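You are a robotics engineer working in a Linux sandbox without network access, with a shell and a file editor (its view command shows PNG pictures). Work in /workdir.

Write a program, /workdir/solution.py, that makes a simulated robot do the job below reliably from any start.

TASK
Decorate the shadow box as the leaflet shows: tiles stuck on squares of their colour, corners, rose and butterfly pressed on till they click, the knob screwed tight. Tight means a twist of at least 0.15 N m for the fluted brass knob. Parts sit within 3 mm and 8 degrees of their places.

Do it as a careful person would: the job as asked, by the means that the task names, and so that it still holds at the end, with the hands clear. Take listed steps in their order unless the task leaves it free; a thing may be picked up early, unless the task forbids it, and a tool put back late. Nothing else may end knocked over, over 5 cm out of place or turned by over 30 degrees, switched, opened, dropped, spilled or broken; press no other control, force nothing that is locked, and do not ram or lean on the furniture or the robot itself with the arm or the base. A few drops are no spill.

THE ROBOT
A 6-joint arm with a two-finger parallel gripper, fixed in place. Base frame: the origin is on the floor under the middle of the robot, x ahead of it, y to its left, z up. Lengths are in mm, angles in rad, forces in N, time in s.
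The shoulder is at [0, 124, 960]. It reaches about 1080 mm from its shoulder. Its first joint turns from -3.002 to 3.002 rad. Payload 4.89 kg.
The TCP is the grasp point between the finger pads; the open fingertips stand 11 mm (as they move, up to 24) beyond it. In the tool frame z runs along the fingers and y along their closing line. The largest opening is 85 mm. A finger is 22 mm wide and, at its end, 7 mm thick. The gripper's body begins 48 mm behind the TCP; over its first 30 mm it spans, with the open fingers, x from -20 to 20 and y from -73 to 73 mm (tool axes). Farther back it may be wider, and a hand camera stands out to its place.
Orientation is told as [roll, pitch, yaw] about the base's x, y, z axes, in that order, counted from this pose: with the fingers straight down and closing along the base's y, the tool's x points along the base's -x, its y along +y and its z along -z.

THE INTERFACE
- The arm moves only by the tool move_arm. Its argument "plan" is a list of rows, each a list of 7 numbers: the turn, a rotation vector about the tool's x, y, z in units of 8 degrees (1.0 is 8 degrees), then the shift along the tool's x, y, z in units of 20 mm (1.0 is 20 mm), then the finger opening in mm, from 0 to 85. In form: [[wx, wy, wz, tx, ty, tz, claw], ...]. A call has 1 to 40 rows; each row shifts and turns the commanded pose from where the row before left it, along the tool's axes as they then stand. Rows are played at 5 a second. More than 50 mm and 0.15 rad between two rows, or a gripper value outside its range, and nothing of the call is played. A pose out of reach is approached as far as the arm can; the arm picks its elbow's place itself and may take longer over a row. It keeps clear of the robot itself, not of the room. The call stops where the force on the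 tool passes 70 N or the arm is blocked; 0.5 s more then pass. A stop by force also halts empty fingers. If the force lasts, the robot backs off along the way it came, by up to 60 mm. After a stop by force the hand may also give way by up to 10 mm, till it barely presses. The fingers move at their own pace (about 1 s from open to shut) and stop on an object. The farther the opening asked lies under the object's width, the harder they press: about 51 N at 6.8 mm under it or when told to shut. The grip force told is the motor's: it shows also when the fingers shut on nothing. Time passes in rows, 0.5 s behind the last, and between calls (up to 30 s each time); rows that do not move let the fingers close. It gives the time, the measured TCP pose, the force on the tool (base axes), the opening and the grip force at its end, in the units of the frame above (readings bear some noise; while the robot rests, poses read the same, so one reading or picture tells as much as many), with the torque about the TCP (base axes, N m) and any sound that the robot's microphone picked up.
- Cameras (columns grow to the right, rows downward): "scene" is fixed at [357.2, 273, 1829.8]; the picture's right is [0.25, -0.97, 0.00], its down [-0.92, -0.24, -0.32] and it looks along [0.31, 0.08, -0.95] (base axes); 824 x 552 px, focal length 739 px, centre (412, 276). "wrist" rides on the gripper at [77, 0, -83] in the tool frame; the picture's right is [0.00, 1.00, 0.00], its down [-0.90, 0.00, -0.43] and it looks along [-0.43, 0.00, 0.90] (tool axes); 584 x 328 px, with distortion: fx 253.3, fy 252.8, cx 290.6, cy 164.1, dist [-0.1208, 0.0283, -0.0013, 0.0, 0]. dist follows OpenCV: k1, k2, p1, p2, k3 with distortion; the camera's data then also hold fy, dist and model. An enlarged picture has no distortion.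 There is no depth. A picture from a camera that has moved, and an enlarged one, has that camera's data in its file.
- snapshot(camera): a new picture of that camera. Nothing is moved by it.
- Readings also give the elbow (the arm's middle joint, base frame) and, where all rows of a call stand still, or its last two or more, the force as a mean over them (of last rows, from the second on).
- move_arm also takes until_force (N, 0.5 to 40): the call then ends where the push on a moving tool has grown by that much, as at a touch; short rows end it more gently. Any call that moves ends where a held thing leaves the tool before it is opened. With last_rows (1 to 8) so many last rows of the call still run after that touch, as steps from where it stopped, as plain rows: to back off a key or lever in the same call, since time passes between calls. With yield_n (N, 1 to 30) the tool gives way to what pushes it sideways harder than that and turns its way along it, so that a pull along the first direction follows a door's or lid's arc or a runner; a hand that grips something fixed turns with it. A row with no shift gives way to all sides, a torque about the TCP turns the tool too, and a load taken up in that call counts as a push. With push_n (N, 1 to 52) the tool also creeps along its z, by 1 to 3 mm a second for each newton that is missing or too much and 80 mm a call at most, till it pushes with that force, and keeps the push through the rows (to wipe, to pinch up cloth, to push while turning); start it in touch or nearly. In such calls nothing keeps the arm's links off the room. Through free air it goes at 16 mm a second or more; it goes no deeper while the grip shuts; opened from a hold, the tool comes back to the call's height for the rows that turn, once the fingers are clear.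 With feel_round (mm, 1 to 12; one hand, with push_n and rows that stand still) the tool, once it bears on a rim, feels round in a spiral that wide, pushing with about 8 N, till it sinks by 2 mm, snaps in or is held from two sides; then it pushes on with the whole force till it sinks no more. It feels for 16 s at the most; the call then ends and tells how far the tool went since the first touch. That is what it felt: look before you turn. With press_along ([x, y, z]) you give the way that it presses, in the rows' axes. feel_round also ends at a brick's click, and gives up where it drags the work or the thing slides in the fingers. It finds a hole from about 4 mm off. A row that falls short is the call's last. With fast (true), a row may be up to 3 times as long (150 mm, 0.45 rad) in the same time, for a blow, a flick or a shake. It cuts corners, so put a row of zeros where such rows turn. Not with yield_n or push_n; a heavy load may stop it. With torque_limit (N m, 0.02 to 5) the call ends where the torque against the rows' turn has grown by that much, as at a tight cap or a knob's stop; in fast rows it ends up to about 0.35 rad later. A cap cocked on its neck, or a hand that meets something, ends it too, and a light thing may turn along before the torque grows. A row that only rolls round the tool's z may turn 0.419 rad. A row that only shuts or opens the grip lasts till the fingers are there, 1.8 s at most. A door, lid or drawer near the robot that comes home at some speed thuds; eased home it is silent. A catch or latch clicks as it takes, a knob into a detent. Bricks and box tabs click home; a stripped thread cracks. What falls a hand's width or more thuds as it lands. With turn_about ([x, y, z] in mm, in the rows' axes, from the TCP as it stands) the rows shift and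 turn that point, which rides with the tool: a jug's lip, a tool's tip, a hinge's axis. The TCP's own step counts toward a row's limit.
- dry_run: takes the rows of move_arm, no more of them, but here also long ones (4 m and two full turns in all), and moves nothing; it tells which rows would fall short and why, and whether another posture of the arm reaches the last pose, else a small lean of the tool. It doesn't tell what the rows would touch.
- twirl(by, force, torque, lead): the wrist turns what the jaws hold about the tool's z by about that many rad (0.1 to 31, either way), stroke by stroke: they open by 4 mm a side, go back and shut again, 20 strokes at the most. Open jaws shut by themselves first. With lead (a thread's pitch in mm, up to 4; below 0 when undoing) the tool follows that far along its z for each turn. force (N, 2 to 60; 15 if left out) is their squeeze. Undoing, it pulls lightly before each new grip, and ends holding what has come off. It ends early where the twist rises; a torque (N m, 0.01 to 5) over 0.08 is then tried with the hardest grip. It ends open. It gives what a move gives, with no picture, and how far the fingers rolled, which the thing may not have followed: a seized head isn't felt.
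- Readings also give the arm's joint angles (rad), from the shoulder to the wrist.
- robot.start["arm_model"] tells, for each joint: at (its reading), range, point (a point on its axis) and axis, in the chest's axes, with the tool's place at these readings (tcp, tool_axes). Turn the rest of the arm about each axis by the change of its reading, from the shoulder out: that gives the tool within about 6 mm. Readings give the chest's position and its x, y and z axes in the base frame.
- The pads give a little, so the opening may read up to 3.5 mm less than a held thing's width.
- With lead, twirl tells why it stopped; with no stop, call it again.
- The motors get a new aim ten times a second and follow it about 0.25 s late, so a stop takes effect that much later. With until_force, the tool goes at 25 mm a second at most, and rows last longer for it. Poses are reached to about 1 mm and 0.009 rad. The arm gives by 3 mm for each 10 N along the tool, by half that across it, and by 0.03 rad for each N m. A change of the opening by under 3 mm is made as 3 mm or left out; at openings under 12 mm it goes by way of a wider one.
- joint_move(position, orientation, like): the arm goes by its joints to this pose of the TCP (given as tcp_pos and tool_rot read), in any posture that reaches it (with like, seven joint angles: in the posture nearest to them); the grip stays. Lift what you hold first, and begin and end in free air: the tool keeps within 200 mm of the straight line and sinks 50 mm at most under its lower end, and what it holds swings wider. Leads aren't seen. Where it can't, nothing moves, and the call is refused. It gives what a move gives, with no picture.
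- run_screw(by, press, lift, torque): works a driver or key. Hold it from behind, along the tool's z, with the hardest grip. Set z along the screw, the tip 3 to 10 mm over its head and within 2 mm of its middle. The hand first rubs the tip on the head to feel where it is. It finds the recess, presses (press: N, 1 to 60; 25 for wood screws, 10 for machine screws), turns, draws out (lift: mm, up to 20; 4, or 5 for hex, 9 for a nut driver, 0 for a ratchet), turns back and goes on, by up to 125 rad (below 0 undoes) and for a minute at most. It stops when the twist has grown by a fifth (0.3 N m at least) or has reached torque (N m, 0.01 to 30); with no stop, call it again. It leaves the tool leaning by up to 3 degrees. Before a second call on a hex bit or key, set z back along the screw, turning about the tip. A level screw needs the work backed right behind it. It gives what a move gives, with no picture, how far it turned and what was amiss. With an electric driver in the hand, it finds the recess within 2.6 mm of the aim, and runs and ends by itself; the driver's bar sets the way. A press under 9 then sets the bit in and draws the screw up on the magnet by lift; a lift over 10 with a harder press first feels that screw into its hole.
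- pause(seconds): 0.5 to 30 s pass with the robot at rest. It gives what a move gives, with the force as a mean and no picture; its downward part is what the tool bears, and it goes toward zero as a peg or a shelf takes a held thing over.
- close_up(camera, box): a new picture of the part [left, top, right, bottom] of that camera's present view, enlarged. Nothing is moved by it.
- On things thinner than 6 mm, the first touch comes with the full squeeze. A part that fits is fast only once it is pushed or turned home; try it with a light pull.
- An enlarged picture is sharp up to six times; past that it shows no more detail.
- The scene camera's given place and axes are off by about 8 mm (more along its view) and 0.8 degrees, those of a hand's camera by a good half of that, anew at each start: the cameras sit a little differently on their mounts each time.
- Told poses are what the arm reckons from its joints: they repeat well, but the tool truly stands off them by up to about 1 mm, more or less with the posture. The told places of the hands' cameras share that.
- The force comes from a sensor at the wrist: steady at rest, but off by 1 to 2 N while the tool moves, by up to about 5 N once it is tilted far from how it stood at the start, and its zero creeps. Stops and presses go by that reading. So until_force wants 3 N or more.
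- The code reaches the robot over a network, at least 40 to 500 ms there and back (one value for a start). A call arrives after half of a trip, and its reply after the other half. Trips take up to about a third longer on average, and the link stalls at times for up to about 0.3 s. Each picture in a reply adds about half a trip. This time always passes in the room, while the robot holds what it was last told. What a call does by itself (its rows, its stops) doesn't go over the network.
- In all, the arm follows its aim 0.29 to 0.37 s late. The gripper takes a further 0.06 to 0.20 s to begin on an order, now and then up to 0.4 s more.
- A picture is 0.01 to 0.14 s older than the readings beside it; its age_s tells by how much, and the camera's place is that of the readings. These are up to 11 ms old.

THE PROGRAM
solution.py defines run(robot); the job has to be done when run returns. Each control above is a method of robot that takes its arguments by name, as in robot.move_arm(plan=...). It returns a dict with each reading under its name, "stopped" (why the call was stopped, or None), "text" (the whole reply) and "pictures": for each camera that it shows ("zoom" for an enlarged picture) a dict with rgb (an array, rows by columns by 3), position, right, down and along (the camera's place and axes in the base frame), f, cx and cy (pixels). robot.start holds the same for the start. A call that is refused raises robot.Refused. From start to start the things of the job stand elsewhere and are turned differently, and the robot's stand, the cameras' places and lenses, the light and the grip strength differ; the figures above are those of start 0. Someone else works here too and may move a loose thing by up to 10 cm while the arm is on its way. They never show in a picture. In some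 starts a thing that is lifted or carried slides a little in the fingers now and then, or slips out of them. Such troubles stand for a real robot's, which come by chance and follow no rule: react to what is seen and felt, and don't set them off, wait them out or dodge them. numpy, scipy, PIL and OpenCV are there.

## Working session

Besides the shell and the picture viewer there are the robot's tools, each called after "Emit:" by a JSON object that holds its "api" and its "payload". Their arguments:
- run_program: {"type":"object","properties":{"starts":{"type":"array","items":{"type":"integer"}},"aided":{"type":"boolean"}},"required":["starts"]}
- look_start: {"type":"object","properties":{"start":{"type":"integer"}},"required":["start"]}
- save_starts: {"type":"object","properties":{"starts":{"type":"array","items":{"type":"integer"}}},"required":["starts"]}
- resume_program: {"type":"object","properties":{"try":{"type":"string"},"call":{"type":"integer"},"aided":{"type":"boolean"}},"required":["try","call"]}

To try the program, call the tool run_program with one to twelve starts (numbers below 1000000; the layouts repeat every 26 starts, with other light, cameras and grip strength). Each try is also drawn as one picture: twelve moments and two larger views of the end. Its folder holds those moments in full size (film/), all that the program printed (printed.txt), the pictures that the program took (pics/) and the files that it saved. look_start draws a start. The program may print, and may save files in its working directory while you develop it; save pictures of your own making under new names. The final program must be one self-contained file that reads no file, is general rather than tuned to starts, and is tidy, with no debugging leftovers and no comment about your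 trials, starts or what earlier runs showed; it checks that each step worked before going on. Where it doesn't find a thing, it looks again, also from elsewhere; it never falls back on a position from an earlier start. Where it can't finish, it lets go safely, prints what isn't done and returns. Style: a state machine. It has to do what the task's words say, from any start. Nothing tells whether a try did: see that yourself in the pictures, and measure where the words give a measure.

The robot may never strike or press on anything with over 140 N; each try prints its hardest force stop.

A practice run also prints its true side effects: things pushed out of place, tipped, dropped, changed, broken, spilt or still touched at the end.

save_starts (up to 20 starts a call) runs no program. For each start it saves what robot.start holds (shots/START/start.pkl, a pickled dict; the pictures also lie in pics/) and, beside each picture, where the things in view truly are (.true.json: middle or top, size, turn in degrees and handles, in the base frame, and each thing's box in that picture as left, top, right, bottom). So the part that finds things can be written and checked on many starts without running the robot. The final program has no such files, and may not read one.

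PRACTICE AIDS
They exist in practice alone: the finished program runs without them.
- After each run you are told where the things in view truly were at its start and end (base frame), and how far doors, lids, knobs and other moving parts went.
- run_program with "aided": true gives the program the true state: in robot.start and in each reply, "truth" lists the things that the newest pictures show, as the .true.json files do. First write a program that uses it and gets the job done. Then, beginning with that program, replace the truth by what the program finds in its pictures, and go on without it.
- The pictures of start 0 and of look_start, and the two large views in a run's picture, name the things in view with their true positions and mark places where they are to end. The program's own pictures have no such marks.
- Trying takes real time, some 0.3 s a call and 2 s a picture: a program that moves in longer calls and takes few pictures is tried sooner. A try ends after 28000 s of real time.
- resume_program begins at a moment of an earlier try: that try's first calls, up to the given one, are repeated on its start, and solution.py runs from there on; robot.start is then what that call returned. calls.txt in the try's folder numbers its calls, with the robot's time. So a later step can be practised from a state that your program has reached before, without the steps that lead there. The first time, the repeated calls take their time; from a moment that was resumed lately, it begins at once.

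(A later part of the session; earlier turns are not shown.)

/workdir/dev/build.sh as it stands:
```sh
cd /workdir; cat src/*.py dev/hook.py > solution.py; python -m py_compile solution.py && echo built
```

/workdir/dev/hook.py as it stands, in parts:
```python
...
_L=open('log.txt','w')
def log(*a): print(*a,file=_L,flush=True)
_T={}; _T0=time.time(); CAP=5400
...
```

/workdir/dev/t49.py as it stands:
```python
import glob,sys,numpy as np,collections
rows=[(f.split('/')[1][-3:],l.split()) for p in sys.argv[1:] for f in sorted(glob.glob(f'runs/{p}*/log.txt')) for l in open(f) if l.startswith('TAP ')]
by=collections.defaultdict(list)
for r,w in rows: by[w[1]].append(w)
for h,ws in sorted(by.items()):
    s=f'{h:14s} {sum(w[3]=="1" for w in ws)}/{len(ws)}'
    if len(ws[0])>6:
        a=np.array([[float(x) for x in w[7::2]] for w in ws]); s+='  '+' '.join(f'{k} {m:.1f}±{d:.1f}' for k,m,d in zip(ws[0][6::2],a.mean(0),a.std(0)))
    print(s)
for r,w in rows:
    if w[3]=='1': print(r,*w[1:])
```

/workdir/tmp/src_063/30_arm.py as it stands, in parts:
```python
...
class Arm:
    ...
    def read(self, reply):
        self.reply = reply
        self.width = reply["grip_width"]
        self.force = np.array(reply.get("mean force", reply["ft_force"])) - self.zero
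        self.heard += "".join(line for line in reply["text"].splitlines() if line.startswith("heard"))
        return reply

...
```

```bash
cd /workdir && python - <<'E'
s=open('dev/hook.py').read()
s=s.replace("def log(*a): print(*a,file=_L,flush=True)","def log(*a): _L.write(' '.join(map(str,a))+'\\n'); _L.flush()")
open('dev/hook.py','w').write(s)
E
cat src/*.py dev/hook.py dev/taps5.py > solution.py; python -m py_compile solution.py; cat src/30_arm.py; cat src/90_job.py; ls runs | tail -12; cat dev/resume.txt; tail -30 runs/065_start325/log.txt
```

```text
# ---------------------------------------------------------------- the arm

TIP = 24.0
ROW_TURN = np.radians(8)
ROW_SHIFT = 20.0
MAX_ROWS = 40
GIVE = np.array([0.12, 0.12, 0.3])  # mm for each newton
MOUNT = frame((76.9, 0, -83), np.array([[0, -0.9028, -0.4301], [1, 0, 0], [0, -0.4301, 0.9028]]))


def tip_length(opening):
    """How far the fingertips stand beyond the TCP."""
    return float(np.interp(opening, [0, 13, 22, 28, 34, 45, 60, 85],
                           [23.8, 24.2, 24.1, 23.8, 23.3, 22.0, 19.1, 10.9]))


class Kinematics:
    """Closed-form posture of the arm, elbow up, from the robot's own arm model."""

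    def __init__(self, start):
        model = start["arm_model"]
        points = np.array(model["point"]) + start["chest position"]
        tcp = np.array(model["tcp"]) + start["chest position"]
        side, link, along = (np.array(model["axis"][k]) for k in (1, 5, 6))
        self.base = points[0]
        self.offset = (points[5] - points[0]) @ side
        self.wrist_width = (points[5] - points[4]) @ side
        self.upper, self.fore = (np.linalg.norm(np.cross(points[k + 1] - points[k], side))
                                 for k in (2, 3))
        self.wrist_link = abs((points[6] - points[5]) @ link)
        self.hand = (tcp - points[5]) @ along
        self.max_roll = model["range"][6][1] - 0.06

    def outward(self, point):
        return unit((np.asarray(point) - self.base) * [1, 1, 0])

    def _wrist(self, tcp, along):
        centre = tcp - self.hand * along
        x, y = centre[:2] - self.base[:2]
        swivel = np.arctan2(y, x) - np.arcsin(min(1.0, self.offset / np.hypot(x, y)))
        side = heading(swivel + np.pi / 2)
        return centre, side, unit(np.cross(along, side))

    def roll(self, pose):
        """The angle of the last joint: 0 with the camera on the robot's side."""
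        link = self._wrist(pose[:3, 3], pose[:3, 2])[2]
        return float(np.arctan2(link @ pose[:3, 1], -link @ pose[:3, 0]))

    def pose(self, tcp, along, roll):
        x = rotation(along * roll) @ -self._wrist(tcp, along)[2]
        return frame(tcp, np.column_stack([x, np.cross(along, x), along]))

    def _forearm_end(self, pose):
        centre, side, link = self._wrist(pose[:3, 3], pose[:3, 2])
        knee = centre - self.wrist_link * link
        return centre, knee, side, knee - self.offset * side - self.base

    def slack(self, pose):
        """How much farther the arm could stretch."""
        return self.upper + self.fore - np.linalg.norm(self._forearm_end(pose)[3])

    def reaches(self, pose, margin=4.0):
        _, _, side, span = self._forearm_end(pose)
        return (self.slack(pose) >= margin and span @ np.cross(side, UP) > 150
                and abs(side @ pose[:3, 2]) < 0.9 and abs(self.roll(pose)) <= self.max_roll)

    def links(self, pose):
        """Points along the wrist and the near half of the forearm."""
        centre, knee, side, span = self._forearm_end(pose)
        end = knee - self.wrist_width * side
        return np.array([centre + 70 * pose[:3, 2], centre, knee + 35 * unit(knee - centre), knee, (knee + end) / 2,
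                         end, end - 35 * side, end - 100 * unit(span), end - 200 * unit(span)])

    def between(self, start, end, step, turn=0.14):
        """Poses that lead the fingertips straight from start to end within the joints' ranges."""
        tips = [apply(pose, (0, 0, TIP)) for pose in (start, end)]
        rolls = [self.roll(start), self.roll(end)]

        def at(share):
            along = unit(start[:3, 2] * (1 - share) + end[:3, 2] * share)
            tip = tips[0] * (1 - share) + tips[1] * share
            return self.pose(tip - TIP * along, along, rolls[0] * (1 - share) + rolls[1] * share)

        count = 1
        while True:
            poses = [at(share) for share in np.linspace(0, 1, count + 1)]
            steps = np.reshape([difference(b, a) for a, b in zip(poses, poses[1:])], (-1, 2, 3))
            excess = (np.linalg.norm(steps, axis=2) / (step, turn)).max()
            if excess <= 1 or count > 200:
                return poses[1:]
            count = int(np.ceil(count * excess))


class Arm:
    """Moves the tool to poses in the base frame and keeps the latest readings."""

    def __init__(self, robot):
        self.robot = robot
        self.kinematics = Kinematics(robot.start)
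        self.bias = np.zeros(3)
        self.bias_samples = 0
        self.zero = np.zeros(3)
        self.heard = ""
        self.read(robot.start)
        self.aim = self.pose
        self.claw = min(85.0, self.width)

    def read(self, reply):
        self.reply = reply
        self.width = reply["grip_width"]
        self.force = np.array(reply.get("mean force", reply["ft_force"])) - self.zero
        self.heard += "".join(line for line in reply["text"].splitlines() if line.startswith("heard"))
        return reply

    @property
    def pose(self):
        axes = Rotation.from_euler("xyz", self.reply["tool_rot"]).as_matrix() @ np.diag([-1, 1, -1])
        return frame(self.bias + self.reply["tcp_pos"], axes)

    def agree_with(self, pose):
        """Brings the TCP readings into line with the pose that the hand camera's data give."""
        self.bias_samples = min(self.bias_samples + 1, 12)
        change = (pose[:3, 3] - self.pose[:3, 3]) / self.bias_samples
        self.bias = self.bias + change
        self.aim = shifted(self.aim, change)

    def play(self, poses, **options):
        """Plays one row for each pose; tells why the arm stopped early, if it did."""
        for first in range(0, len(poses), MAX_ROWS):
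            chain = [self.aim] + poses[first:first + MAX_ROWS]
            steps = [inverse(a) @ b for a, b in zip(chain, chain[1:])]
            rows = [np.r_[rotation_vector(s[:3, :3]) / ROW_TURN, s[:3, 3] / ROW_SHIFT, self.claw]
                    for s in steps]
            stopped = self.read(self.robot.move_arm(plan=np.round(rows, 6).tolist(), **options))["stopped"]
            self.aim = chain[-1]
            if stopped or "push_n" in options:
                self.aim = shifted(self.pose, -GIVE * self.force * ("push_n" in options))
                return stopped
        return None

    def move(self, *waypoints, step=42.0, **options):
        """Goes through free air and comes to rest at the last waypoint."""
        poses = []
        for start, end in zip((self.aim,) + waypoints, waypoints):
            poses += self.kinematics.between(start, end, step)
        stopped = self.play(poses + [poses[-1]] * 2, **options)
        error = difference(self.pose, self.aim)
        if stopped or np.linalg.norm(error[:3]) > 8 or np.linalg.norm(error[3:]) > 0.06:
            self.aim = self.pose
            raise Setback(f"the arm did not get there ({stopped or 'it fell short'})")
        self.aim = nudged(self.aim, error * 0.5)

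    def approach(self, pose):
        """Goes slowly to a pose close to things, and stops if it meets one."""
        self.move(pose, step=5.0, until_force=12)

    def settle(self, pose, tolerance=0.25):
        """Goes to a pose nearby and trims away what the joints' friction leaves over."""
        for _ in range(5):
            self.approach(pose)
            if np.linalg.norm((apply(self.pose, (0, 0, TIP)) - apply(pose, (0, 0, TIP)))[:2]) < tolerance:
                break

    def feel(self, offset, force, step=1.0):
        """Shifts the tool slowly till it meets this force; tells whether it did."""
        count = max(1, int(np.ceil(np.linalg.norm(offset) / step)))
        poses = [shifted(self.aim, offset * (k + 1) / count) for k in range(count)]
        return bool(self.play(poses, until_force=force))

    def tare(self):
        """Takes the force that is read now, in free air, for none."""
        self.zero = self.zero + self.force
        self.force = np.zeros(3)

    def bear(self, push):
        """Leans straight down on something fixed with this force, unless a sound comes first."""
        heard, lowest = self.heard, self.pose[2, 3] - 6.5
        for _ in range(9):
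            excess = self.force - push * UP
            if self.pose[2, 3] < lowest - 4 * (self.heard != heard):
                raise Setback("nothing bears the hand")
            if abs(excess[2]) < 1 + 0.08 * push or self.heard != heard:
                break
            pose = shifted(self.aim, np.clip(GIVE * excess, (-1, -1, -5), (1, 1, 8)))
            self.play(self.kinematics.between(self.aim, pose, 2.0) + [pose] * 2)

    def creep_down(self, push):
        """Sinks by the smallest steps till it rests on something with this force."""
        for _ in range(36):
            self.play([shifted(self.aim, -0.25 * UP)] * 3)
            if self.force[2] > push:
                self.rest(4)
            if self.force[2] > push:
                return
        raise Setback("nothing bears the hand")

    def rub(self, point, step, push):
        """Leans down with this force, and takes a point that moves with the tool a step along."""
        self.bear(push)
        self.play([slid(self.aim, point, step * share) for share in np.linspace(0, 1, 24)],
                  push_n=push, press_along=(-self.aim[2, :3]).tolist())

    def ease_off(self):
        """Lifts off what the fingers press on, at first so slowly that they do not rub."""
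        top = GIVE[2] * max(self.force[2], 0) + 12
        self.play([shifted(self.aim, rise * UP) for rise in np.r_[np.arange(0.25, 2, 0.25), np.linspace(2, top, 6)]])

    def rest(self, rows=2, **options):
        return self.play([self.aim] * rows, **options)

    def grip(self, opening):
        self.claw = float(np.clip(opening, 0, 85))
        self.rest()


# ---------------------------------------------------------------- the job

PATIENCE = 180  # states gone through for one place before giving up
SURE = 2.0  # the score of a part that the robot itself has just put somewhere
PARKINGS = ((0, 200), (0.6, 200), (-0.1, 400), (-0.7, 200))  # the hand's bearing and height, from the shoulder
ORNAMENT_SIDE = ((-70, 330), (130, 330))
TILE_SIDE = ((130, -300), (-70, -300))
ELSEWHERE = ((-60, 0), (-40, 450), (240, -340), (240, 330))


class State(Enum):
    FIND_BOX = auto()
    MAKE_WAY = auto()
    SURVEY = auto()
    CHOOSE = auto()
    SEARCH = auto()
    LOCATE = auto()
    DRAG = auto()
    PICK = auto()
    LAY_DOWN = auto()
    AIM = auto()
    FASTEN = auto()
    PRESS = auto()
    RESCREW = auto()
    CHECK = auto()
    REVIEW = auto()
    RECOVER = auto()
    LEAVE = auto()
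    DONE = auto()


class Job:
    """The state machine: each state is a method that gives the next state."""

    def __init__(self, robot):
        self.robot = robot
        self.arm = Arm(robot)
        self.bench = Bench(np.eye(4), np.eye(4))
        self.planner = Planner(self.arm, self.bench)
        self.eyes = Eyes(robot, self.arm, self.bench, self.planner)
        self.hand = Hand(robot, self.arm, self.planner)
        self.part = self.place = self.way_round = self.last_grip = None
        self.effort = 0
        self.searches = 0
        self.troubles = []
        self.unreviewed = []
        self.parkings = list(PARKINGS)

    def run(self):
        state = State.FIND_BOX
        while state is not State.DONE:
            self.effort += 1
            if self.effort > PATIENCE:
                state = State.LEAVE
            try:
                state = getattr(self, state.name.lower())()
            except (Setback, self.robot.Refused) as why:
                print(f"{state.name}: {why}")
                state = State.DONE if state is State.LEAVE else State.RECOVER
        missing = [place.kind.name for place in self.bench.places if not place.done]
        print(f"Not done: {', '.join(missing) or 'anything'}." if missing or not self.bench.places
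              else "The box is decorated.")

    @property
    def seat(self):
        """The pose that the present part is to have."""
        return self.bench.box @ self.way_round

    def open_places(self, kind=None):
        """The empty places of the leaflet's present step."""
        places = [place for place in self.bench.places if not place.done]
        return [place for place in places if place.step == places[0].step and kind in (None, place.kind)]

    def trouble_with(self, part):
        """How often an attempt at this part, as it now lies, has failed."""
        changes = [difference(other.pose, part.pose) for other in self.troubles if other.kind is part.kind]
        if part.kind is TRIM:
            changes = [change for change in changes if abs(wrap(change[5], np.pi)) < 0.2]
        return sum(np.linalg.norm(change[:2]) < 15 for change in changes)

    def find_box(self):
        if not self.eyes.find_box():
            return State.MAKE_WAY
        colours = self.eyes.study_box()
        self.eyes.study_boards()
        self.bench.places = leaflet(colours)
        self.unreviewed = [place for place in self.bench.places if place.kind.tile]
        return State.SURVEY

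    def make_way(self):
        """The arm may hide the box from the fixed camera: it is drawn in, each time to another side."""
        arm = self.arm
        if not self.parkings:
            print("The box is not in sight.")
            return State.LEAVE
        bearing, rise = self.parkings.pop(0)
        parked = arm.kinematics.pose(arm.kinematics.base + 380 * heading(bearing) + rise * UP, -UP, 0)
        arm.move(self.planner.above(arm.aim, max(parked[2, 3] - arm.aim[2, 3], 0)), parked, step=25.0)
        return State.FIND_BOX

    def survey(self):
        for x, y in ORNAMENT_SIDE + TILE_SIDE:
            self.eyes.survey(apply(self.bench.desk, (x, y, 0)))
        return State.CHOOSE

    def choose(self):
        self.part = None
        if not self.open_places():
            return State.REVIEW if self.unreviewed else State.LEAVE
        parts = [part for part in self.bench.loose
                 if self.open_places(part.kind) and part.score > LIKELY and self.trouble_with(part) < 4]
        if not parts:
            return State.SEARCH
        self.part = max(parts, key=lambda part: part.score - 0.3 * self.trouble_with(part))
        return State.LOCATE

    def search(self):
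        sides = TILE_SIDE + ELSEWHERE + ORNAMENT_SIDE
        looks = list(product((0, 1.4, -1.4), sides if self.open_places()[0].kind.tile else sides[::-1]))
        if self.searches == len(looks):
            print(f"No {self.open_places()[0].kind.name} is to be found.")
            return State.LEAVE
        turn, (x, y) = looks[self.searches]
        self.searches += 1
        if self.searches % len(sides) == 0:
            self.troubles = []
        self.eyes.survey(apply(self.bench.desk, (x, y, 0)), turn, {place.kind for place in self.open_places()})
        return State.CHOOSE

    def locate(self):
        self.arm.claw = 85.0
        self.eyes.locate(self.part, self.trouble_with(self.part))
        return State.PICK

    def drag(self):
        part = self.part
        tool, point, step = self.planner.drag(part)
        self.hand.drag(tool, point, step)
        self.troubles.append(Part(part.kind, part.pose))
        part.pose, part.score = slid(part.pose, point, step), SURE
        return State.CHOOSE

    def pick(self):
        part, kind = self.part, self.part.form
        tool = self.planner.grasp(part, self.open_places(part.kind))
        failures = self.trouble_with(part)
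        if tool is None or failures == 2:
            return State.DRAG
        opening = opening_for(kind, inverse(tool) @ part.pose)
        self.hand.reach_for(tool, opening)
        seen, agreement = self.eyes.glance(*kind.face, part.pose, turns=kind.symmetry <= 4)
        if agreement < (0.35 if failures else 0.5) or np.linalg.norm(seen[:3, 3] - part.pose[:3, 3]) > 3:
            raise Setback(f"the {kind.name} is not where it was")
        self.hand.take(kind, seen @ inverse(part.pose) @ tool, seen)
        self.bench.loose.remove(part)
        level = tilt_of(part.pose) < (0.13 if part.score == SURE else 0.01)
        askew = opening > kind.width + 3 * GAP
        return State.AIM if kind.tile or level and not askew else State.LAY_DOWN

    def lay_down(self):
        self.bench.loose.append(Part(self.part.kind, self.hand.lay_down(), SURE))
        return State.CHOOSE

    def aim(self):
        hand, kind, fixed = self.hand, self.part.kind, self.bench.fixed()
        options = [(cost, seat, place) for place in self.open_places(kind)
                   for cost, seat in self.planner.seatings(place, hand.held, fixed)]
        if not options or lean_of(hand.held) > STRAIGHT:
            return State.LAY_DOWN
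        _, self.way_round, self.place = min(options, key=lambda option: option[0])
        tool = self.seat @ inverse(hand.held)
        hand.carry(self.planner.above(tool @ frame((0, 32, 0) if kind is TRIM else (-18, 0, 0)), 55))
        box = self.eyes.box_near(self.place)
        if box is None:
            self.eyes.find_box_again(hand.load)
            return State.AIM
        self.bench.box = self.eyes.box_by_mark(box, self.place)
        held, agreement = self.eyes.in_hand(kind, hand.held)
        if agreement < 0.5:
            raise Setback(f"the {kind.name} has slid in the fingers")
        hand.held = held
        return State.FASTEN

    def fasten(self):
        hand, kind = self.hand, self.part.kind
        if not kind.tile:
            hand.put_on(self.seat, self.place.entry)
        elif not hand.set_tile(self.seat):
            return State.AIM
        if kind is KNOB:
            hand.screw()
        elif kind in CLICKS:
            hand.press_home()
            self.arm.bear(TOUCH)
        self.part.pose, self.last_grip = self.seat, self.arm.pose
        if kind is TRIM or kind in CLICKS and hand.clicked:
            hand.let_go()
            return State.CHECK
        hand.let_go(kind.shape.height - kind.floor + 12)
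        return State.PRESS

    def press(self):
        hand, kind = self.hand, self.part.kind
        excess = hand.dab(self.seat) if kind.tile else hand.press_with_fingertips(self.seat)
        if kind in CLICKS and not hand.clicked:
            raise Setback(f"the {kind.name} does not click")
        if excess > 2.8 and kind is KNOB:
            return State.RESCREW
        if excess > 2.8:
            raise Setback(f"the {kind.name} stands too high")
        return State.CHECK

    def rescrew(self):
        self.effort += PATIENCE // 3
        self.hand.screw_again(self.last_grip)
        self.hand.let_go()
        return State.PRESS

    def check(self):
        self.verify(2.3 if self.part.kind.tile else 4)
        self.place.done = True
        self.effort = self.searches = 0
        return State.CHOOSE

    def review(self):
        """Tiles are only glued on, so each is looked at again after all the pressing and turning."""
        self.place = self.unreviewed.pop()
        self.way_round = self.place.seat
        self.eyes.overlook(self.seat[:3, 3])
        self.part, self.place.done = Part(self.place.kind, self.seat), False
        self.verify(3.2)
        self.place.done = True
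        return State.CHOOSE

    def verify(self, tolerance):
        """Makes sure that the present part shows in its place."""
        kind = self.part.kind
        box = self.eyes.box_near(self.place)
        if box is None:
            self.eyes.find_box_again(NOTHING)
        else:
            self.bench.box = box
        seen, agreement = self.eyes.on_seat(kind, self.seat)
        error = difference(seen, self.seat)
        if np.linalg.norm(error[:3]) > tolerance or abs(error[5]) > np.radians(7) or agreement < 0.2:
            if agreement > 0.3:
                self.bench.loose.append(Part(kind, seen, SURE))
                self.part = None
            raise Setback(f"the {kind.name} does not sit in its place")

    def recover(self):
        arm, hand, part = self.arm, self.hand, self.part
        if not self.bench.places:
            return State.MAKE_WAY
        if part is not None:
            last_seen = part.pose if hand.held is None else arm.pose @ hand.held
            if hand.holding:
                hand.lift()
                self.lay_down()
            else:
                self.troubles.append(Part(part.kind, part.pose))
                hand.let_go()
            self.part, arm.claw = None, 85.0
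            self.eyes.survey(last_seen[:3, 3], lost={place.kind for place in self.open_places()})
        return State.CHOOSE

    def leave(self):
        arm, hand = self.arm, self.hand
        if hand.holding:
            try:
                hand.lay_down()
            except Setback:
                arm.feel((self.bench.desk[2, 3] - arm.pose[2, 3]) * UP, TOUCH, step=3.0)
        hand.let_go()
        if self.bench.places:
            over_front = apply(self.bench.desk, (-120, 0, 280))
            arm.move(*self.planner.route(arm.kinematics.pose(over_front, -UP, 0)))
        return State.DONE


def run(robot):
    Job(robot).run()
064_start338
064_start339
065_start325
065_start328
065_start329
065_start330
065_start331
065_start332
065_start333
065_start334
065_start338
065_start339
035_start182 708
035_start184 570
040_start196 710
048_start302 310
048_start302 1118
  FASTEN #755 
  PRESS #787 
   dab [3.05 1.66] excess -0.3 #812
   fit[82] #813 BOX_TOP agree 0.78 d(tool) [ 0.68 -0.01 -0.13] [ 0. -0.  0.] | truth d [-1.46  0.82  7.32] yaw -0.2 tilt 0
   fit[83] #814 TILE_SHAPE agree 0.91 d(tool) [-0.61  1.16  0.19] [ 0.1 -0.   0.7] | truth d [-1.15  0.55 -1.13] yaw 90.2 tilt 0
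   fit[84] #814 TILE_TOP agree 0.96 d(tool) [-0.69  1.42  0.22] [-0.1  0.  -0.3] | truth d [-0.99  0.77 -1.13] yaw 1.2 tilt 0
  SEARCH #814 
   survey #816 corn(46,418)1.10 corn(-142,364)0.95 corn(-151,237)0.92 butt(43,333)0.88 knob(-55,240)0.87 rose(-42,429)0.86 keyh(67,229)0.85 corn(-54,350)0.68 knob(108,506)0.46 knob(131,527)0.44 knob(26,209)0.27
  SEARCH #816 
   survey #818 corn(46,418)1.10 corn(-142,364)0.95 corn(-151,237)0.92 butt(43,333)0.88 knob(-55,240)0.87 rose(-42,429)0.86 keyh(67,229)0.85 corn(-54,350)0.68 knob(108,506)0.46 knob(131,527)0.44 knob(26,209)0.27
  SEARCH #818 
   survey #820 corn(46,418)1.10 corn(-142,364)0.95 corn(-151,237)0.92 butt(43,333)0.88 rose(-42,429)0.86 keyh(67,229)0.85 knob(-54,242)0.83 pink(-83,-285)0.75 corn(-54,350)0.68 knob(27,195)0.59 knob(108,506)0.46 knob(131,527)0.44
LOCATE #820 pink tile
   locate[85] #824 pink tile agree 1.00 [ 603.  -381.3  738.1] yaw 60 tilt 0.0 | truth d [-0.99  0.66 -0.42] yaw 90.1 tilt 0
   grasp open 31.0 lean 0 tooltilt 0 roll -0.3 slack 265
   fit[86] #827 TILE_TOP agree 0.82 d(tool) [-0.16 -0.07  0.  ] [-0.   0.   0.6] | truth d [-0.89  0.52 -0.42] yaw -0.5 tilt 0
   took w 21.9 [-0.4   0.   25.33]
  AIM #834 
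   fit[87] #836 BOX_TOP agree 0.81 d(tool) [-0.21  0.33 -0.  ] [ 0. -0. -0.] | truth d [-1.24  1.15  7.32] yaw -0.1 tilt 0
   fit[88] #837 DOT agree 0.97 d(tool) [-0.24  0.06 -0.  ] [ 0. -0. -0.] 
   fit[89] #838 TILE_SHAPE agree 1.00 d(tool) [ 0.21 -0.    0.  ] [-0.  0.  0.] | truth d [-0.78  0.11  0.16] yaw 89.7 tilt 1
   fit[90] #838 TILE_SHAPE agree 1.00 d(tool) [-0.43  0.    0.91] [-0.  0.  0.] | truth d [-0.14  0.08 -0.75] yaw 89.7 tilt 1
  FASTEN #838 
  PRESS #862 
   dab [2.83 2.92 2.5  2.58 2.37] excess -0.1 #962
   fit[91] #963 BOX_TOP agree 0.81 d(tool) [ 0.28 -0.32 -0.07] [-0.   0.  -0.1] | truth d [-1.41  1.08  7.32] yaw -0.1 tilt 0
   fit[92] #964 TILE_SHAPE agree 0.94 d(tool) [-0.29  0.17  0.07] [ 0.  -0.   0.1] | truth d [-0.75  0.29 -0.13] yaw 89.9 tilt 0
   fit[93] #964 TILE_TOP agree 0.96 d(tool) [-0.62  0.22  0.13] [ 0.  -0.   0.2] | truth d [-0.44  0.14 -0.13] yaw -0.3 tilt 0
  LEAVE #964 
real 1338.339591741562 {'snapshot': 0.8887178897857666, 'move_arm': 1193.8450617790222, 'close_up': 51.985923528671265} cpu 46.92869777
```

Emit:
{"api": "run_program", "payload": {"starts": [325,328,329,330,331,332,333,334,338,339], "aided": true}}

```text
start 325: the program ran to its end; ended at 4700 s after 3181 calls; force stops 0; side effects: sb tile8 on the floor; sb tile7 broken; picture: runs/066_start325/film.png
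truly, at the start (base frame, mm): gessoed shadow box middle [657.0, -82.0, 758.0], turned -2.0 degrees; teal pearl tile middle [720.0, -288.0, 743.0], turned -116.0 degrees; pink pearl tile middle [661.0, -323.0, 743.0], turned 152.0 degrees; teal pearl tile middle [822.0, -485.0, 740.0], turned -61.0 degrees; pink pearl tile middle [599.0, -444.0, 743.0], turned 5.0 degrees; teal pearl tile middle [808.0, -397.0, 743.0], turned 59.0 degrees; pink pearl tile middle [836.0, -353.0, 740.0], turned -71.0 degrees; teal pearl tile middle [792.0, -312.0, 743.0], turned -154.0 degrees; pink pearl tile middle [538.0, -413.0, 738.0], turned 170.0 degrees; teal pearl tile middle [716.0, -403.0, 743.0], turned 53.0 degrees; pink pearl tile middle [604.0, -383.0, 743.0], turned -30.0 degrees; filigree corner middle [552.0, 271.0, 746.0], turned -2.0 degrees; filigree corner middle [728.0, 324.0, 736.0], turned 96.0 degrees; filigree corner middle [627.0, 245.0, 744.0], turned 161.0 degrees; filigree corner middle [542.0, 146.0, 742.0], turned 26.0 degrees; brass keyhole trim middle [758.0, 130.0, 742.0], turned 40.0 degrees
truly, at the end (base frame, mm): 
The box is decorated.

start 328: the program ran to its end; ended at 4260 s after 2916 calls; force stops 0; side effects: none; picture: runs/066_start328/film.png
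truly, at the start (base frame, mm): gessoed shadow box middle [562.0, 362.0, 758.0], turned -86.0 degrees; teal pearl tile middle [507.0, 173.0, 742.0], turned 57.0 degrees; pink pearl tile middle [624.0, 185.0, 734.0], turned 102.0 degrees; teal pearl tile middle [684.0, 74.0, 743.0], turned -40.0 degrees; pink pearl tile middle [706.0, -25.0, 743.0], turned 87.0 degrees; teal pearl tile middle [737.0, 26.0, 740.0], turned 100.0 degrees; pink pearl tile middle [490.0, 54.0, 743.0], turned -95.0 degrees; teal pearl tile middle [443.0, 56.0, 740.0], turned -152.0 degrees; pink pearl tile middle [441.0, 139.0, 739.0], turned 54.0 degrees; teal pearl tile middle [637.0, -39.0, 739.0], turned 150.0 degrees; pink pearl tile middle [564.0, -46.0, 734.0], turned 61.0 degrees; filigree corner middle [428.0, 739.0, 737.0], turned 87.0 degrees; filigree corner middle [469.0, 664.0, 744.0], turned -141.0 degrees; filigree corner middle [623.0, 782.0, 736.0], turned 59.0 degrees; filigree corner middle [643.0, 557.0, 744.0], turned -97.0 degrees; brass keyhole trim middle [799.0, 672.0, 734.0], turned 43.0 degrees
truly, at the end (base frame, mm): gessoed shadow box middle [557.0, 366.0, 758.0], turned -85.0 degrees; teal pearl tile middle [549.0, 468.0, 770.0], turned 5.0 degrees; pink pearl tile middle [453.0, 358.0, 771.0], turned -176.0 degrees; teal pearl tile middle [608.0, 473.0, 770.0], turned 5.0 degrees; pink pearl tile middle [458.0, 297.0, 770.0], turned 95.0 degrees; teal pearl tile middle [455.0, 328.0, 771.0], turned -175.0 degrees; pink pearl tile middle [519.0, 467.0, 770.0], turned -85.0 degrees; teal pearl tile middle [451.0, 388.0, 770.0], turned -86.0 degrees; pink pearl tile middle [447.0, 417.0, 771.0], turned 95.0 degrees; teal pearl tile middle [457.0, 522.0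, 741.0], turned 9.0 degrees; pink pearl tile middle [578.0, 472.0, 770.0], turned 5.0 degrees; filigree corner middle [428.0, 739.0, 737.0], turned 87.0 degrees; filigree corner middle [469.0, 664.0, 744.0], turned -141.0 degrees; filigree corner middle [623.0, 782.0, 736.0], turned 59.0 degrees; filigree corner middle [643.0, 557.0, 744.0], turned -97.0 degrees; brass keyhole trim middle [799.0, 672.0, 734.0], turned 43.0 degrees
CHECK: the teal tile does not sit in its place
PICK: the teal tile is not where it was
The box is decorated.

start 329: the program ran to its end; ended at 5101 s after 3466 calls; force stops 0; side effects: none; picture: runs/066_start329/film.png
truly, at the start (base frame, mm): gessoed shadow box middle [545.0, -325.0, 758.0], turned -136.0 degrees; teal pearl tile middle [480.0, -502.0, 734.0], turned -54.0 degrees; pink pearl tile middle [262.0, -440.0, 741.0], turned -76.0 degrees; teal pearl tile middle [425.0, -620.0, 743.0], turned 151.0 degrees; pink pearl tile middle [335.0, -604.0, 743.0], turned 148.0 degrees; teal pearl tile middle [275.0, -566.0, 743.0], turned 139.0 degrees; pink pearl tile middle [287.0, -482.0, 743.0], turned 171.0 degrees; teal pearl tile middle [409.0, -480.0, 743.0], turned -112.0 degrees; pink pearl tile middle [362.0, -450.0, 743.0], turned 152.0 degrees; teal pearl tile middle [223.0, -503.0, 743.0], turned 180.0 degrees; pink pearl tile middle [419.0, -675.0, 743.0], turned 14.0 degrees; filigree corner middle [696.0, -22.0, 744.0], turned 122.0 degrees; filigree corner middle [807.0, 2.0, 736.0], turned -155.0 degrees; filigree corner middle [889.0, -76.0, 736.0], turned 139.0 degrees; filigree corner middle [749.0, -90.0, 744.0], turned -14.0 degrees; brass keyhole trim middle [855.0, -258.0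, 741.0], turned 144.0 degrees
truly, at the end (base frame, mm): gessoed shadow box middle [546.0, -319.0, 758.0], turned -135.0 degrees; teal pearl tile middle [661.0, -288.0, 771.0], turned 45.0 degrees; pink pearl tile middle [430.0, -290.0, 770.0], turned -135.0 degrees; teal pearl tile middle [576.0, -204.0, 770.0], turned 135.0 degrees; pink pearl tile middle [640.0, -267.0, 771.0], turned 135.0 degrees; teal pearl tile middle [619.0, -246.0, 771.0], turned 135.0 degrees; pink pearl tile middle [473.0, -247.0, 771.0], turned 135.0 degrees; teal pearl tile middle [494.0, -225.0, 771.0], turned -135.0 degrees; pink pearl tile middle [516.0, -204.0, 770.0], turned -135.0 degrees; teal pearl tile middle [452.0, -268.0, 771.0], turned -135.0 degrees; pink pearl tile middle [598.0, -225.0, 770.0], turned 45.0 degrees; filigree corner middle [696.0, -22.0, 744.0], turned 122.0 degrees; filigree corner middle [807.0, 2.0, 736.0], turned -155.0 degrees; filigree corner middle [889.0, -76.0, 736.0], turned 139.0 degrees; filigree corner middle [749.0, -90.0, 744.0], turned -14.0 degrees; brass keyhole trim middle [855.0, -258.0, 741.0], turned 144.0 degrees
The box is decorated.

start 330: the program ran to its end; ended at 4274 s after 2992 calls; force stops 0; side effects: none; picture: runs/066_start330/film.png
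truly, at the start (base frame, mm): gessoed shadow box middle [564.0, 405.0, 758.0], turned -89.0 degrees; teal pearl tile middle [437.0, 90.0, 738.0], turned -173.0 degrees; pink pearl tile middle [438.0, 206.0, 739.0], turned 30.0 degrees; teal pearl tile middle [653.0, 73.0, 743.0], turned -140.0 degrees; pink pearl tile middle [717.0, 104.0, 743.0], turned -65.0 degrees; teal pearl tile middle [627.0, 14.0, 740.0], turned -55.0 degrees; pink pearl tile middle [668.0, 141.0, 743.0], turned -50.0 degrees; teal pearl tile middle [614.0, 224.0, 741.0], turned 169.0 degrees; pink pearl tile middle [577.0, 164.0, 743.0], turned 55.0 degrees; teal pearl tile middle [490.0, 82.0, 743.0], turned 173.0 degrees; pink pearl tile middle [532.0, 124.0, 743.0], turned -81.0 degrees; filigree corner middle [444.0, 662.0, 744.0], turned 88.0 degrees; filigree corner middle [631.0, 648.0, 744.0], turned 129.0 degrees; filigree corner middle [488.0, 816.0, 736.0], turned -156.0 degrees; filigree corner middle [574.0, 766.0, 744.0], turned -98.0 degrees; brass keyhole trim middle [745.0, 682.0, 740.0], turned -5.0 degrees
truly, at the end (base frame, mm): gessoed shadow box middle [561.0, 409.0, 758.0], turned -89.0 degrees; teal pearl tile middle [457.0, 446.0, 770.0], turned -89.0 degrees; pink pearl tile middle [456.0, 468.0, 770.0], turned 1.0 degrees; teal pearl tile middle [619.0, 513.0, 771.0], turned -89.0 degrees; pink pearl tile middle [459.0, 347.0, 771.0], turned 1.0 degrees; teal pearl tile middle [499.0, 510.0, 770.0], turned 1.0 degrees; pink pearl tile middle [457.0, 407.0, 771.0], turned 1.0 degrees; teal pearl tile middle [556.0, 565.0, 734.0], turned 88.0 degrees; pink pearl tile middle [599.0, 572.0, 739.0], turned -96.0 degrees; teal pearl tile middle [459.0, 385.0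, 770.0], turned -179.0 degrees; pink pearl tile middle [530.0, 512.0, 771.0], turned -89.0 degrees; filigree corner middle [444.0, 662.0, 744.0], turned 88.0 degrees; filigree corner middle [631.0, 648.0, 744.0], turned 129.0 degrees; filigree corner middle [488.0, 816.0, 736.0], turned -156.0 degrees; filigree corner middle [574.0, 766.0, 744.0], turned -98.0 degrees; brass keyhole trim middle [745.0, 682.0, 740.0], turned -5.0 degrees
AIM: the teal tile has slid in the fingers
The box is decorated.

start 331: the program ran to its end; ended at 4897 s after 3222 calls; force stops 0; side effects: sb tile2 on the floor; sb tile4 broken; picture: runs/066_start331/film.png
truly, at the start (base frame, mm): gessoed shadow box middle [515.0, 382.0, 758.0], turned -9.0 degrees; teal pearl tile middle [641.0, 195.0, 743.0], turned -86.0 degrees; pink pearl tile middle [384.0, 158.0, 734.0], turned 178.0 degrees; teal pearl tile middle [665.0, 58.0, 743.0], turned -101.0 degrees; pink pearl tile middle [424.0, 105.0, 743.0], turned 142.0 degrees; teal pearl tile middle [700.0, 140.0, 734.0], turned 124.0 degrees; pink pearl tile middle [538.0, 137.0, 743.0], turned -168.0 degrees; teal pearl tile middle [549.0, 200.0, 743.0], turned -60.0 degrees; pink pearl tile middle [467.0, 208.0, 743.0], turned 9.0 degrees; teal pearl tile middle [647.0, 127.0, 743.0], turned -27.0 degrees; pink pearl tile middle [548.0, 37.0, 743.0], turned 101.0 degrees; filigree corner middle [419.0, 718.0, 744.0], turned 60.0 degrees; filigree corner middle [395.0, 615.0, 744.0], turned 169.0 degrees; filigree corner middle [572.0, 738.0, 744.0], turned -40.0 degrees; filigree corner middle [487.0, 834.0, 736.0], turned 50.0 degrees; brass keyhole trim middle [645.0, 680.0, 742.0], turned -90.0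 degrees
truly, at the end (base frame, mm): gessoed shadow box middle [505.0, 381.0, 758.0], turned -9.0 degrees; teal pearl tile middle [459.0, 284.0, 771.0], turned -99.0 degrees; pink pearl tile middle [409.0, 427.0, 771.0], turned -99.0 degrees; teal pearl tile middle [89.0, 227.0, 4.0], turned 179.0 degrees; pink pearl tile middle [485.0, 226.0, 740.0], turned 15.0 degrees; teal pearl tile middle [-8847.0, 3903.0, -59998.0], turned 42.0 degrees; pink pearl tile middle [489.0, 279.0, 770.0], turned 171.0 degrees; teal pearl tile middle [519.0, 274.0, 770.0], turned -99.0 degrees; pink pearl tile middle [400.0, 368.0, 770.0], turned 81.0 degrees; teal pearl tile middle [394.0, 338.0, 771.0], turned -10.0 degrees; pink pearl tile middle [429.0, 288.0, 770.0], turned 80.0 degrees; filigree corner middle [419.0, 718.0, 744.0], turned 60.0 degrees; filigree corner middle [395.0, 615.0, 744.0], turned 169.0 degrees; filigree corner middle [572.0, 738.0, 744.0], turned -40.0 degrees; filigree corner middle [487.0, 834.0, 736.0], turned 50.0 degrees; brass keyhole trim middle [645.0, 680.0, 742.0], turned -90.0 degrees
PICK: the teal tile is not where it was
The box is decorated.

start 332: the program ran to its end; ended at 5080 s after 3104 calls; force stops 0; side effects: none; picture: runs/066_start332/film.png
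truly, at the start (base frame, mm): gessoed shadow box middle [558.0, 392.0, 758.0], turned -91.0 degrees; teal pearl tile middle [506.0, 215.0, 743.0], turned -175.0 degrees; pink pearl tile middle [573.0, 215.0, 743.0], turned 64.0 degrees; teal pearl tile middle [641.0, 114.0, 743.0], turned 156.0 degrees; pink pearl tile middle [710.0, 135.0, 743.0], turned -37.0 degrees; teal pearl tile middle [467.0, 67.0, 743.0], turned -95.0 degrees; pink pearl tile middle [594.0, 40.0, 743.0], turned -161.0 degrees; teal pearl tile middle [482.0, 173.0, 743.0], turned -1.0 degrees; pink pearl tile middle [618.0, 219.0, 743.0], turned -62.0 degrees; teal pearl tile middle [590.0, 87.0, 743.0], turned -90.0 degrees; pink pearl tile middle [514.0, 3.0, 734.0], turned 170.0 degrees; filigree corner middle [461.0, 671.0, 744.0], turned -38.0 degrees; filigree corner middle [463.0, 830.0, 736.0], turned 66.0 degrees; filigree corner middle [545.0, 835.0, 736.0], turned 75.0 degrees; filigree corner middle [543.0, 663.0, 744.0], turned 180.0 degrees; brass keyhole trim middle [740.0, 726.0, 740.0], turned 117.0 degrees
truly, at the end (base frame, mm): gessoed shadow box middle [556.0, 396.0, 758.0], turned -91.0 degrees; teal pearl tile middle [619.0, 498.0, 770.0], turned 178.0 degrees; pink pearl tile middle [454.0, 398.0, 770.0], turned 89.0 degrees; teal pearl tile middle [499.0, 500.0, 771.0], turned 179.0 degrees; pink pearl tile middle [589.0, 498.0, 770.0], turned -1.0 degrees; teal pearl tile middle [454.0, 429.0, 770.0], turned -2.0 degrees; pink pearl tile middle [529.0, 500.0, 770.0], turned 179.0 degrees; teal pearl tile middle [453.0, 367.0, 771.0], turned 89.0 degrees; pink pearl tile middle [452.0, 339.0, 771.0], turned -91.0 degrees; teal pearl tile middle [559.0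, 500.0, 770.0], turned -91.0 degrees; pink pearl tile middle [455.0, 458.0, 771.0], turned -91.0 degrees; filigree corner middle [461.0, 671.0, 744.0], turned -38.0 degrees; filigree corner middle [463.0, 830.0, 736.0], turned 66.0 degrees; filigree corner middle [545.0, 835.0, 736.0], turned 75.0 degrees; filigree corner middle [543.0, 663.0, 744.0], turned 180.0 degrees; brass keyhole trim middle [740.0, 726.0, 740.0], turned 117.0 degrees
The box is decorated.

start 333: the program ran to its end; ended at 4651 s after 3074 calls; force stops 0; side effects: none; picture: runs/066_start333/film.png
truly, at the start (base frame, mm): gessoed shadow box middle [619.0, 154.0, 758.0], turned -85.0 degrees; teal pearl tile middle [491.0, -198.0, 739.0], turned 170.0 degrees; pink pearl tile middle [611.0, -50.0, 743.0], turned -80.0 degrees; teal pearl tile middle [556.0, -199.0, 743.0], turned -68.0 degrees; pink pearl tile middle [735.0, -108.0, 743.0], turned -98.0 degrees; teal pearl tile middle [788.0, -167.0, 740.0], turned -59.0 degrees; pink pearl tile middle [746.0, -228.0, 743.0], turned 39.0 degrees; teal pearl tile middle [492.0, -85.0, 740.0], turned -56.0 degrees; pink pearl tile middle [680.0, -22.0, 739.0], turned -92.0 degrees; teal pearl tile middle [625.0, -238.0, 740.0], turned 139.0 degrees; pink pearl tile middle [549.0, -249.0, 734.0], turned -16.0 degrees; filigree corner middle [480.0, 447.0, 740.0], turned 106.0 degrees; filigree corner middle [582.0, 578.0, 736.0], turned 145.0 degrees; filigree corner middle [675.0, 528.0, 745.0], turned -138.0 degrees; filigree corner middle [589.0, 416.0, 744.0], turned -57.0 degrees; brass keyhole trim middle [847.0, 479.0, 734.0], turned 14.0 degrees
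truly, at the end (base frame, mm): gessoed shadow box middle [616.0, 157.0, 758.0], turned -85.0 degrees; teal pearl tile middle [517.0, 117.0, 771.0], turned 95.0 degrees; pink pearl tile middle [637.0, 262.0, 770.0], turned -85.0 degrees; teal pearl tile middle [511.0, 178.0, 771.0], turned -175.0 degrees; pink pearl tile middle [571.0, 323.0, 739.0], turned 91.0 degrees; teal pearl tile middle [667.0, 265.0, 771.0], turned -85.0 degrees; pink pearl tile middle [513.0, 156.0, 770.0], turned 5.0 degrees; teal pearl tile middle [608.0, 260.0, 770.0], turned -85.0 degrees; pink pearl tile middle [509.0, 207.0, 770.0], turned 5.0 degrees; teal pearl tile middle [548.0, 254.0, 770.0], turned -175.0 degrees; pink pearl tile middle [520.0, 89.0, 770.0], turned 95.0 degrees; filigree corner middle [480.0, 447.0, 740.0], turned 106.0 degrees; filigree corner middle [582.0, 578.0, 736.0], turned 145.0 degrees; filigree corner middle [675.0, 528.0, 745.0], turned -138.0 degrees; filigree corner middle [589.0, 416.0, 744.0], turned -57.0 degrees; brass keyhole trim middle [847.0, 479.0, 734.0], turned 14.0 degrees
The box is decorated.

start 334: the program ran to its end; ended at 1154 s after 712 calls; force stops 0; side effects: none; picture: runs/066_start334/film.png
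truly, at the start (base frame, mm): gessoed shadow box middle [513.0, 438.0, 758.0], turned -88.0 degrees; teal pearl tile middle [472.0, 262.0, 743.0], turned -27.0 degrees; pink pearl tile middle [407.0, 233.0, 743.0], turned -2.0 degrees; teal pearl tile middle [642.0, 142.0, 743.0], turned 3.0 degrees; pink pearl tile middle [510.0, 79.0, 743.0], turned 162.0 degrees; teal pearl tile middle [672.0, 192.0, 743.0], turned 91.0 degrees; pink pearl tile middle [642.0, 83.0, 743.0], turned 86.0 degrees; teal pearl tile middle [447.0, 220.0, 743.0], turned 26.0 degrees; pink pearl tile middle [389.0, 168.0, 734.0], turned -90.0 degrees; teal pearl tile middle [627.0, 186.0, 743.0], turned -20.0 degrees; pink pearl tile middle [593.0, 59.0, 739.0], turned 14.0 degrees; filigree corner middle [435.0, 785.0, 744.0], turned -90.0 degrees; filigree corner middle [498.0, 667.0, 744.0], turned 48.0 degrees; filigree corner middle [440.0, 878.0, 736.0], turned -77.0 degrees; filigree corner middle [530.0, 764.0, 744.0], turned 119.0 degrees; brass keyhole trim middle [672.0, 779.0, 742.0], turned 104.0 degrees
truly, at the end (base frame, mm): 
The box is decorated.

start 338: the program ran to its end; ended at 5209 s after 3477 calls; force stops 0; side effects: none; picture: runs/066_start338/film.png
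truly, at the start (base frame, mm): gessoed shadow box middle [673.0, 339.0, 758.0], turned -92.0 degrees; teal pearl tile middle [536.0, 57.0, 734.0], turned -75.0 degrees; pink pearl tile middle [779.0, 154.0, 743.0], turned 111.0 degrees; teal pearl tile middle [611.0, 66.0, 743.0], turned 127.0 degrees; pink pearl tile middle [810.0, -17.0, 743.0], turned -69.0 degrees; teal pearl tile middle [790.0, 66.0, 743.0], turned -69.0 degrees; pink pearl tile middle [614.0, 10.0, 743.0], turned 95.0 degrees; teal pearl tile middle [679.0, 167.0, 743.0], turned 75.0 degrees; pink pearl tile middle [788.0, 110.0, 743.0], turned 36.0 degrees; teal pearl tile middle [674.0, 81.0, 743.0], turned 56.0 degrees; pink pearl tile middle [768.0, -45.0, 738.0], turned 151.0 degrees; filigree corner middle [615.0, 559.0, 744.0], turned -60.0 degrees; filigree corner middle [606.0, 664.0, 744.0], turned 151.0 degrees; filigree corner middle [741.0, 772.0, 736.0], turned -137.0 degrees; filigree corner middle [559.0, 753.0, 737.0], turned 26.0 degrees; brass keyhole trim middle [795.0, 630.0, 742.0], turned -90.0 degrees
truly, at the end (base frame, mm): gessoed shadow box middle [667.0, 345.0, 758.0], turned -92.0 degrees; teal pearl tile middle [563.0, 318.0, 770.0], turned -2.0 degrees; pink pearl tile middle [701.0, 448.0, 770.0], turned 89.0 degrees; teal pearl tile middle [731.0, 446.0, 770.0], turned 89.0 degrees; pink pearl tile middle [565.0, 409.0, 770.0], turned -2.0 degrees; teal pearl tile middle [671.0, 449.0, 770.0], turned -92.0 degrees; pink pearl tile middle [564.0, 350.0, 770.0], turned 88.0 degrees; teal pearl tile middle [564.0, 379.0, 771.0], turned 178.0 degrees; pink pearl tile middle [562.0, 289.0, 770.0], turned -2.0 degrees; teal pearl tile middle [610.0, 450.0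, 770.0], turned 88.0 degrees; pink pearl tile middle [641.0, 450.0, 771.0], turned 89.0 degrees; filigree corner middle [615.0, 559.0, 744.0], turned -60.0 degrees; filigree corner middle [606.0, 664.0, 744.0], turned 151.0 degrees; filigree corner middle [741.0, 772.0, 736.0], turned -137.0 degrees; filigree corner middle [559.0, 753.0, 737.0], turned 26.0 degrees; brass keyhole trim middle [795.0, 630.0, 742.0], turned -90.0 degrees
The box is decorated.

start 339: the program ran to its end; ended at 5371 s after 3441 calls; force stops 0; side effects: none; picture: runs/066_start339/film.png
truly, at the start (base frame, mm): gessoed shadow box middle [610.0, -34.0, 758.0], turned 98.0 degrees; teal pearl tile middle [558.0, -219.0, 740.0], turned -31.0 degrees; pink pearl tile middle [517.0, -233.0, 743.0], turned 95.0 degrees; teal pearl tile middle [824.0, -291.0, 734.0], turned -175.0 degrees; pink pearl tile middle [745.0, -425.0, 742.0], turned -80.0 degrees; teal pearl tile middle [746.0, -319.0, 743.0], turned -105.0 degrees; pink pearl tile middle [549.0, -296.0, 743.0], turned -85.0 degrees; teal pearl tile middle [668.0, -244.0, 743.0], turned -173.0 degrees; pink pearl tile middle [496.0, -343.0, 740.0], turned 115.0 degrees; teal pearl tile middle [653.0, -405.0, 743.0], turned 71.0 degrees; pink pearl tile middle [728.0, -376.0, 743.0], turned 142.0 degrees; filigree corner middle [540.0, 290.0, 744.0], turned -90.0 degrees; filigree corner middle [687.0, 254.0, 744.0], turned 72.0 degrees; filigree corner middle [511.0, 368.0, 736.0], turned 113.0 degrees; filigree corner middle [608.0, 251.0, 744.0], turned 128.0 degrees; brass keyhole trim middle [769.0, 246.0, 742.0], turned 81.0 degrees
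truly, at the end (base frame, mm): gessoed shadow box middle [609.0, -35.0, 758.0], turned 98.0 degrees; teal pearl tile middle [564.0, -145.0, 771.0], turned 98.0 degrees; pink pearl tile middle [703.0, 39.0, 770.0], turned 98.0 degrees; teal pearl tile middle [708.0, 8.0, 770.0], turned 8.0 degrees; pink pearl tile middle [654.0, -132.0, 771.0], turned 9.0 degrees; teal pearl tile middle [684.0, -128.0, 771.0], turned -82.0 degrees; pink pearl tile middle [711.0, -21.0, 770.0], turned -82.0 degrees; teal pearl tile middle [716.0, -50.0, 771.0], turned -172.0 degrees; pink pearl tile middle [720.0, -81.0, 770.0], turned 8.0 degrees; teal pearl tile middle [624.0, -136.0, 771.0], turned 98.0 degrees; pink pearl tile middle [593.0, -141.0, 770.0], turned -172.0 degrees; filigree corner middle [540.0, 290.0, 744.0], turned -90.0 degrees; filigree corner middle [687.0, 254.0, 744.0], turned 72.0 degrees; filigree corner middle [511.0, 368.0, 736.0], turned 113.0 degrees; filigree corner middle [608.0, 251.0, 744.0], turned 128.0 degrees; brass keyhole trim middle [769.0, 246.0, 742.0], turned 81.0 degrees
CHECK: the pink tile does not sit in its place
The box is decorated.
```

```bash
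cd /workdir && python dev/t49.py 066; grep -c SLIPPED runs/066*/log.txt; for f in runs/066*/log.txt; do echo $f; tail -2 $f | cut -c1-200; done
```

```text
again          6/223  set 2.4±0.5 max 2.3±0.5 last 2.1±0.4 n 1.6±0.9 off 1.1±0.5
fresh          1/80  set 2.5±0.5 max 2.4±0.4 last 2.1±0.3 n 1.7±1.0 off 1.3±0.5
slipagain      2/16  set 2.5±0.6 max 2.5±0.4 last 2.2±0.4 n 1.6±0.9 off 0.9±0.3
slipfresh      2/10  set 2.5±0.5 max 2.2±0.5 last 2.0±0.3 n 1.3±0.6 off 1.6±0.8
325 fresh 5 1 d 30 set 2.4 max 2.1 last 2.1 n 1 off 1.1
328 again 0 1 d 32 set 2.7 max 2.4 last 2.4 n 1 off 1.2
330 again 3 1 d 29 set 2.1 max 1.4 last 1.4 n 1 off 0.8
330 again 2 1 d 34 set 1.8 max 2.2 last 2.2 n 1 off 2.8
330 slipagain 6 1 d 9 set 2.1 max 2.7 last 2.1 n 2 off 0.7
330 slipagain 8 1 d 8 set 1.9 max 3.2 last 2.1 n 2 off 0.8
331 slipfresh 4 1 d 31 set 2.8 max 2.1 last 2.1 n 1 off 1.6
331 slipfresh 9 1 d 30 set 3.1 max 2.2 last 2.2 n 1 off 1.5
331 again 2 1 d 26 set 1.4 max 2.6 last 2.3 n 2 off 3.0
333 again 1 1 d 29 set 2.7 max 2.4 last 2.4 n 1 off 1.1
333 again 7 1 d 8 set 2.0 max 2.3 last 2.3 n 1 off 0.8
runs/066_start325/log.txt:0
runs/066_start328/log.txt:0
runs/066_start329/log.txt:0
runs/066_start330/log.txt:1
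runs/066_start331/log.txt:3
runs/066_start332/log.txt:0
runs/066_start333/log.txt:0
runs/066_start334/log.txt:0
runs/066_start338/log.txt:0
runs/066_start339/log.txt:0
runs/066_start325/log.txt
ValueError: min() iterable argument is empty

runs/066_start328/log.txt
TAP again 8 0 d 1 set 2.6 max 2.8 last 2.3 n 3 off 1.4
TAP again 9 0 d 1 set 1.7 max 2.5 last 2.5 n 1 off 1.2
runs/066_start329/log.txt
TAP again 8 0 d 1 set 2.8 max 2.6 last 1.3 n 2 off 0.6
TAP again 9 0 d 1 set 2.9 max 3.1 last 3.1 n 4 off 1.0
runs/066_start330/log.txt
TAP slipagain 8 1 d 8 set 1.9 max 3.2 last 2.1 n 2 off 0.8
TAP slipagain 9 0 d 0 set 2.2 max 2.5 last 2.5 n 1 off 0.5
runs/066_start331/log.txt
TAP again 7 0 d 1 set 3.0 max 1.5 last 1.5 n 1 off 1.2
TAP again 8 0 d 1 set 2.2 max 1.8 last 1.8 n 1 off 1.5
runs/066_start332/log.txt
TAP again 8 0 d 1 set 2.8 max 2.1 last 2.1 n 1 off 1.1
TAP again 9 0 d 1 set 3.1 max 1.6 last 1.6 n 1 off 0.5
runs/066_start333/log.txt
TAP again 8 0 d 1 set 3.0 max 2.0 last 2.0 n 1 off 0.5
TAP again 9 0 d 1 set 2.8 max 2.6 last 1.3 n 3 off 1.0
runs/066_start334/log.txt
ValueError: min() iterable argument is empty

runs/066_start338/log.txt
TAP again 8 0 d 1 set 1.3 max 2.6 last 2.4 n 4 off 1.3
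TAP again 9 0 d 0 set 2.8 max 2.2 last 2.2 n 1 off 0.6
runs/066_start339/log.txt
TAP again 8 0 d 1 set 2.2 max 2.3 last 2.3 n 1 off 0.5
TAP again 9 0 d 0 set 2.5 max 2.7 last 2.4 n 2 off 0.7
```

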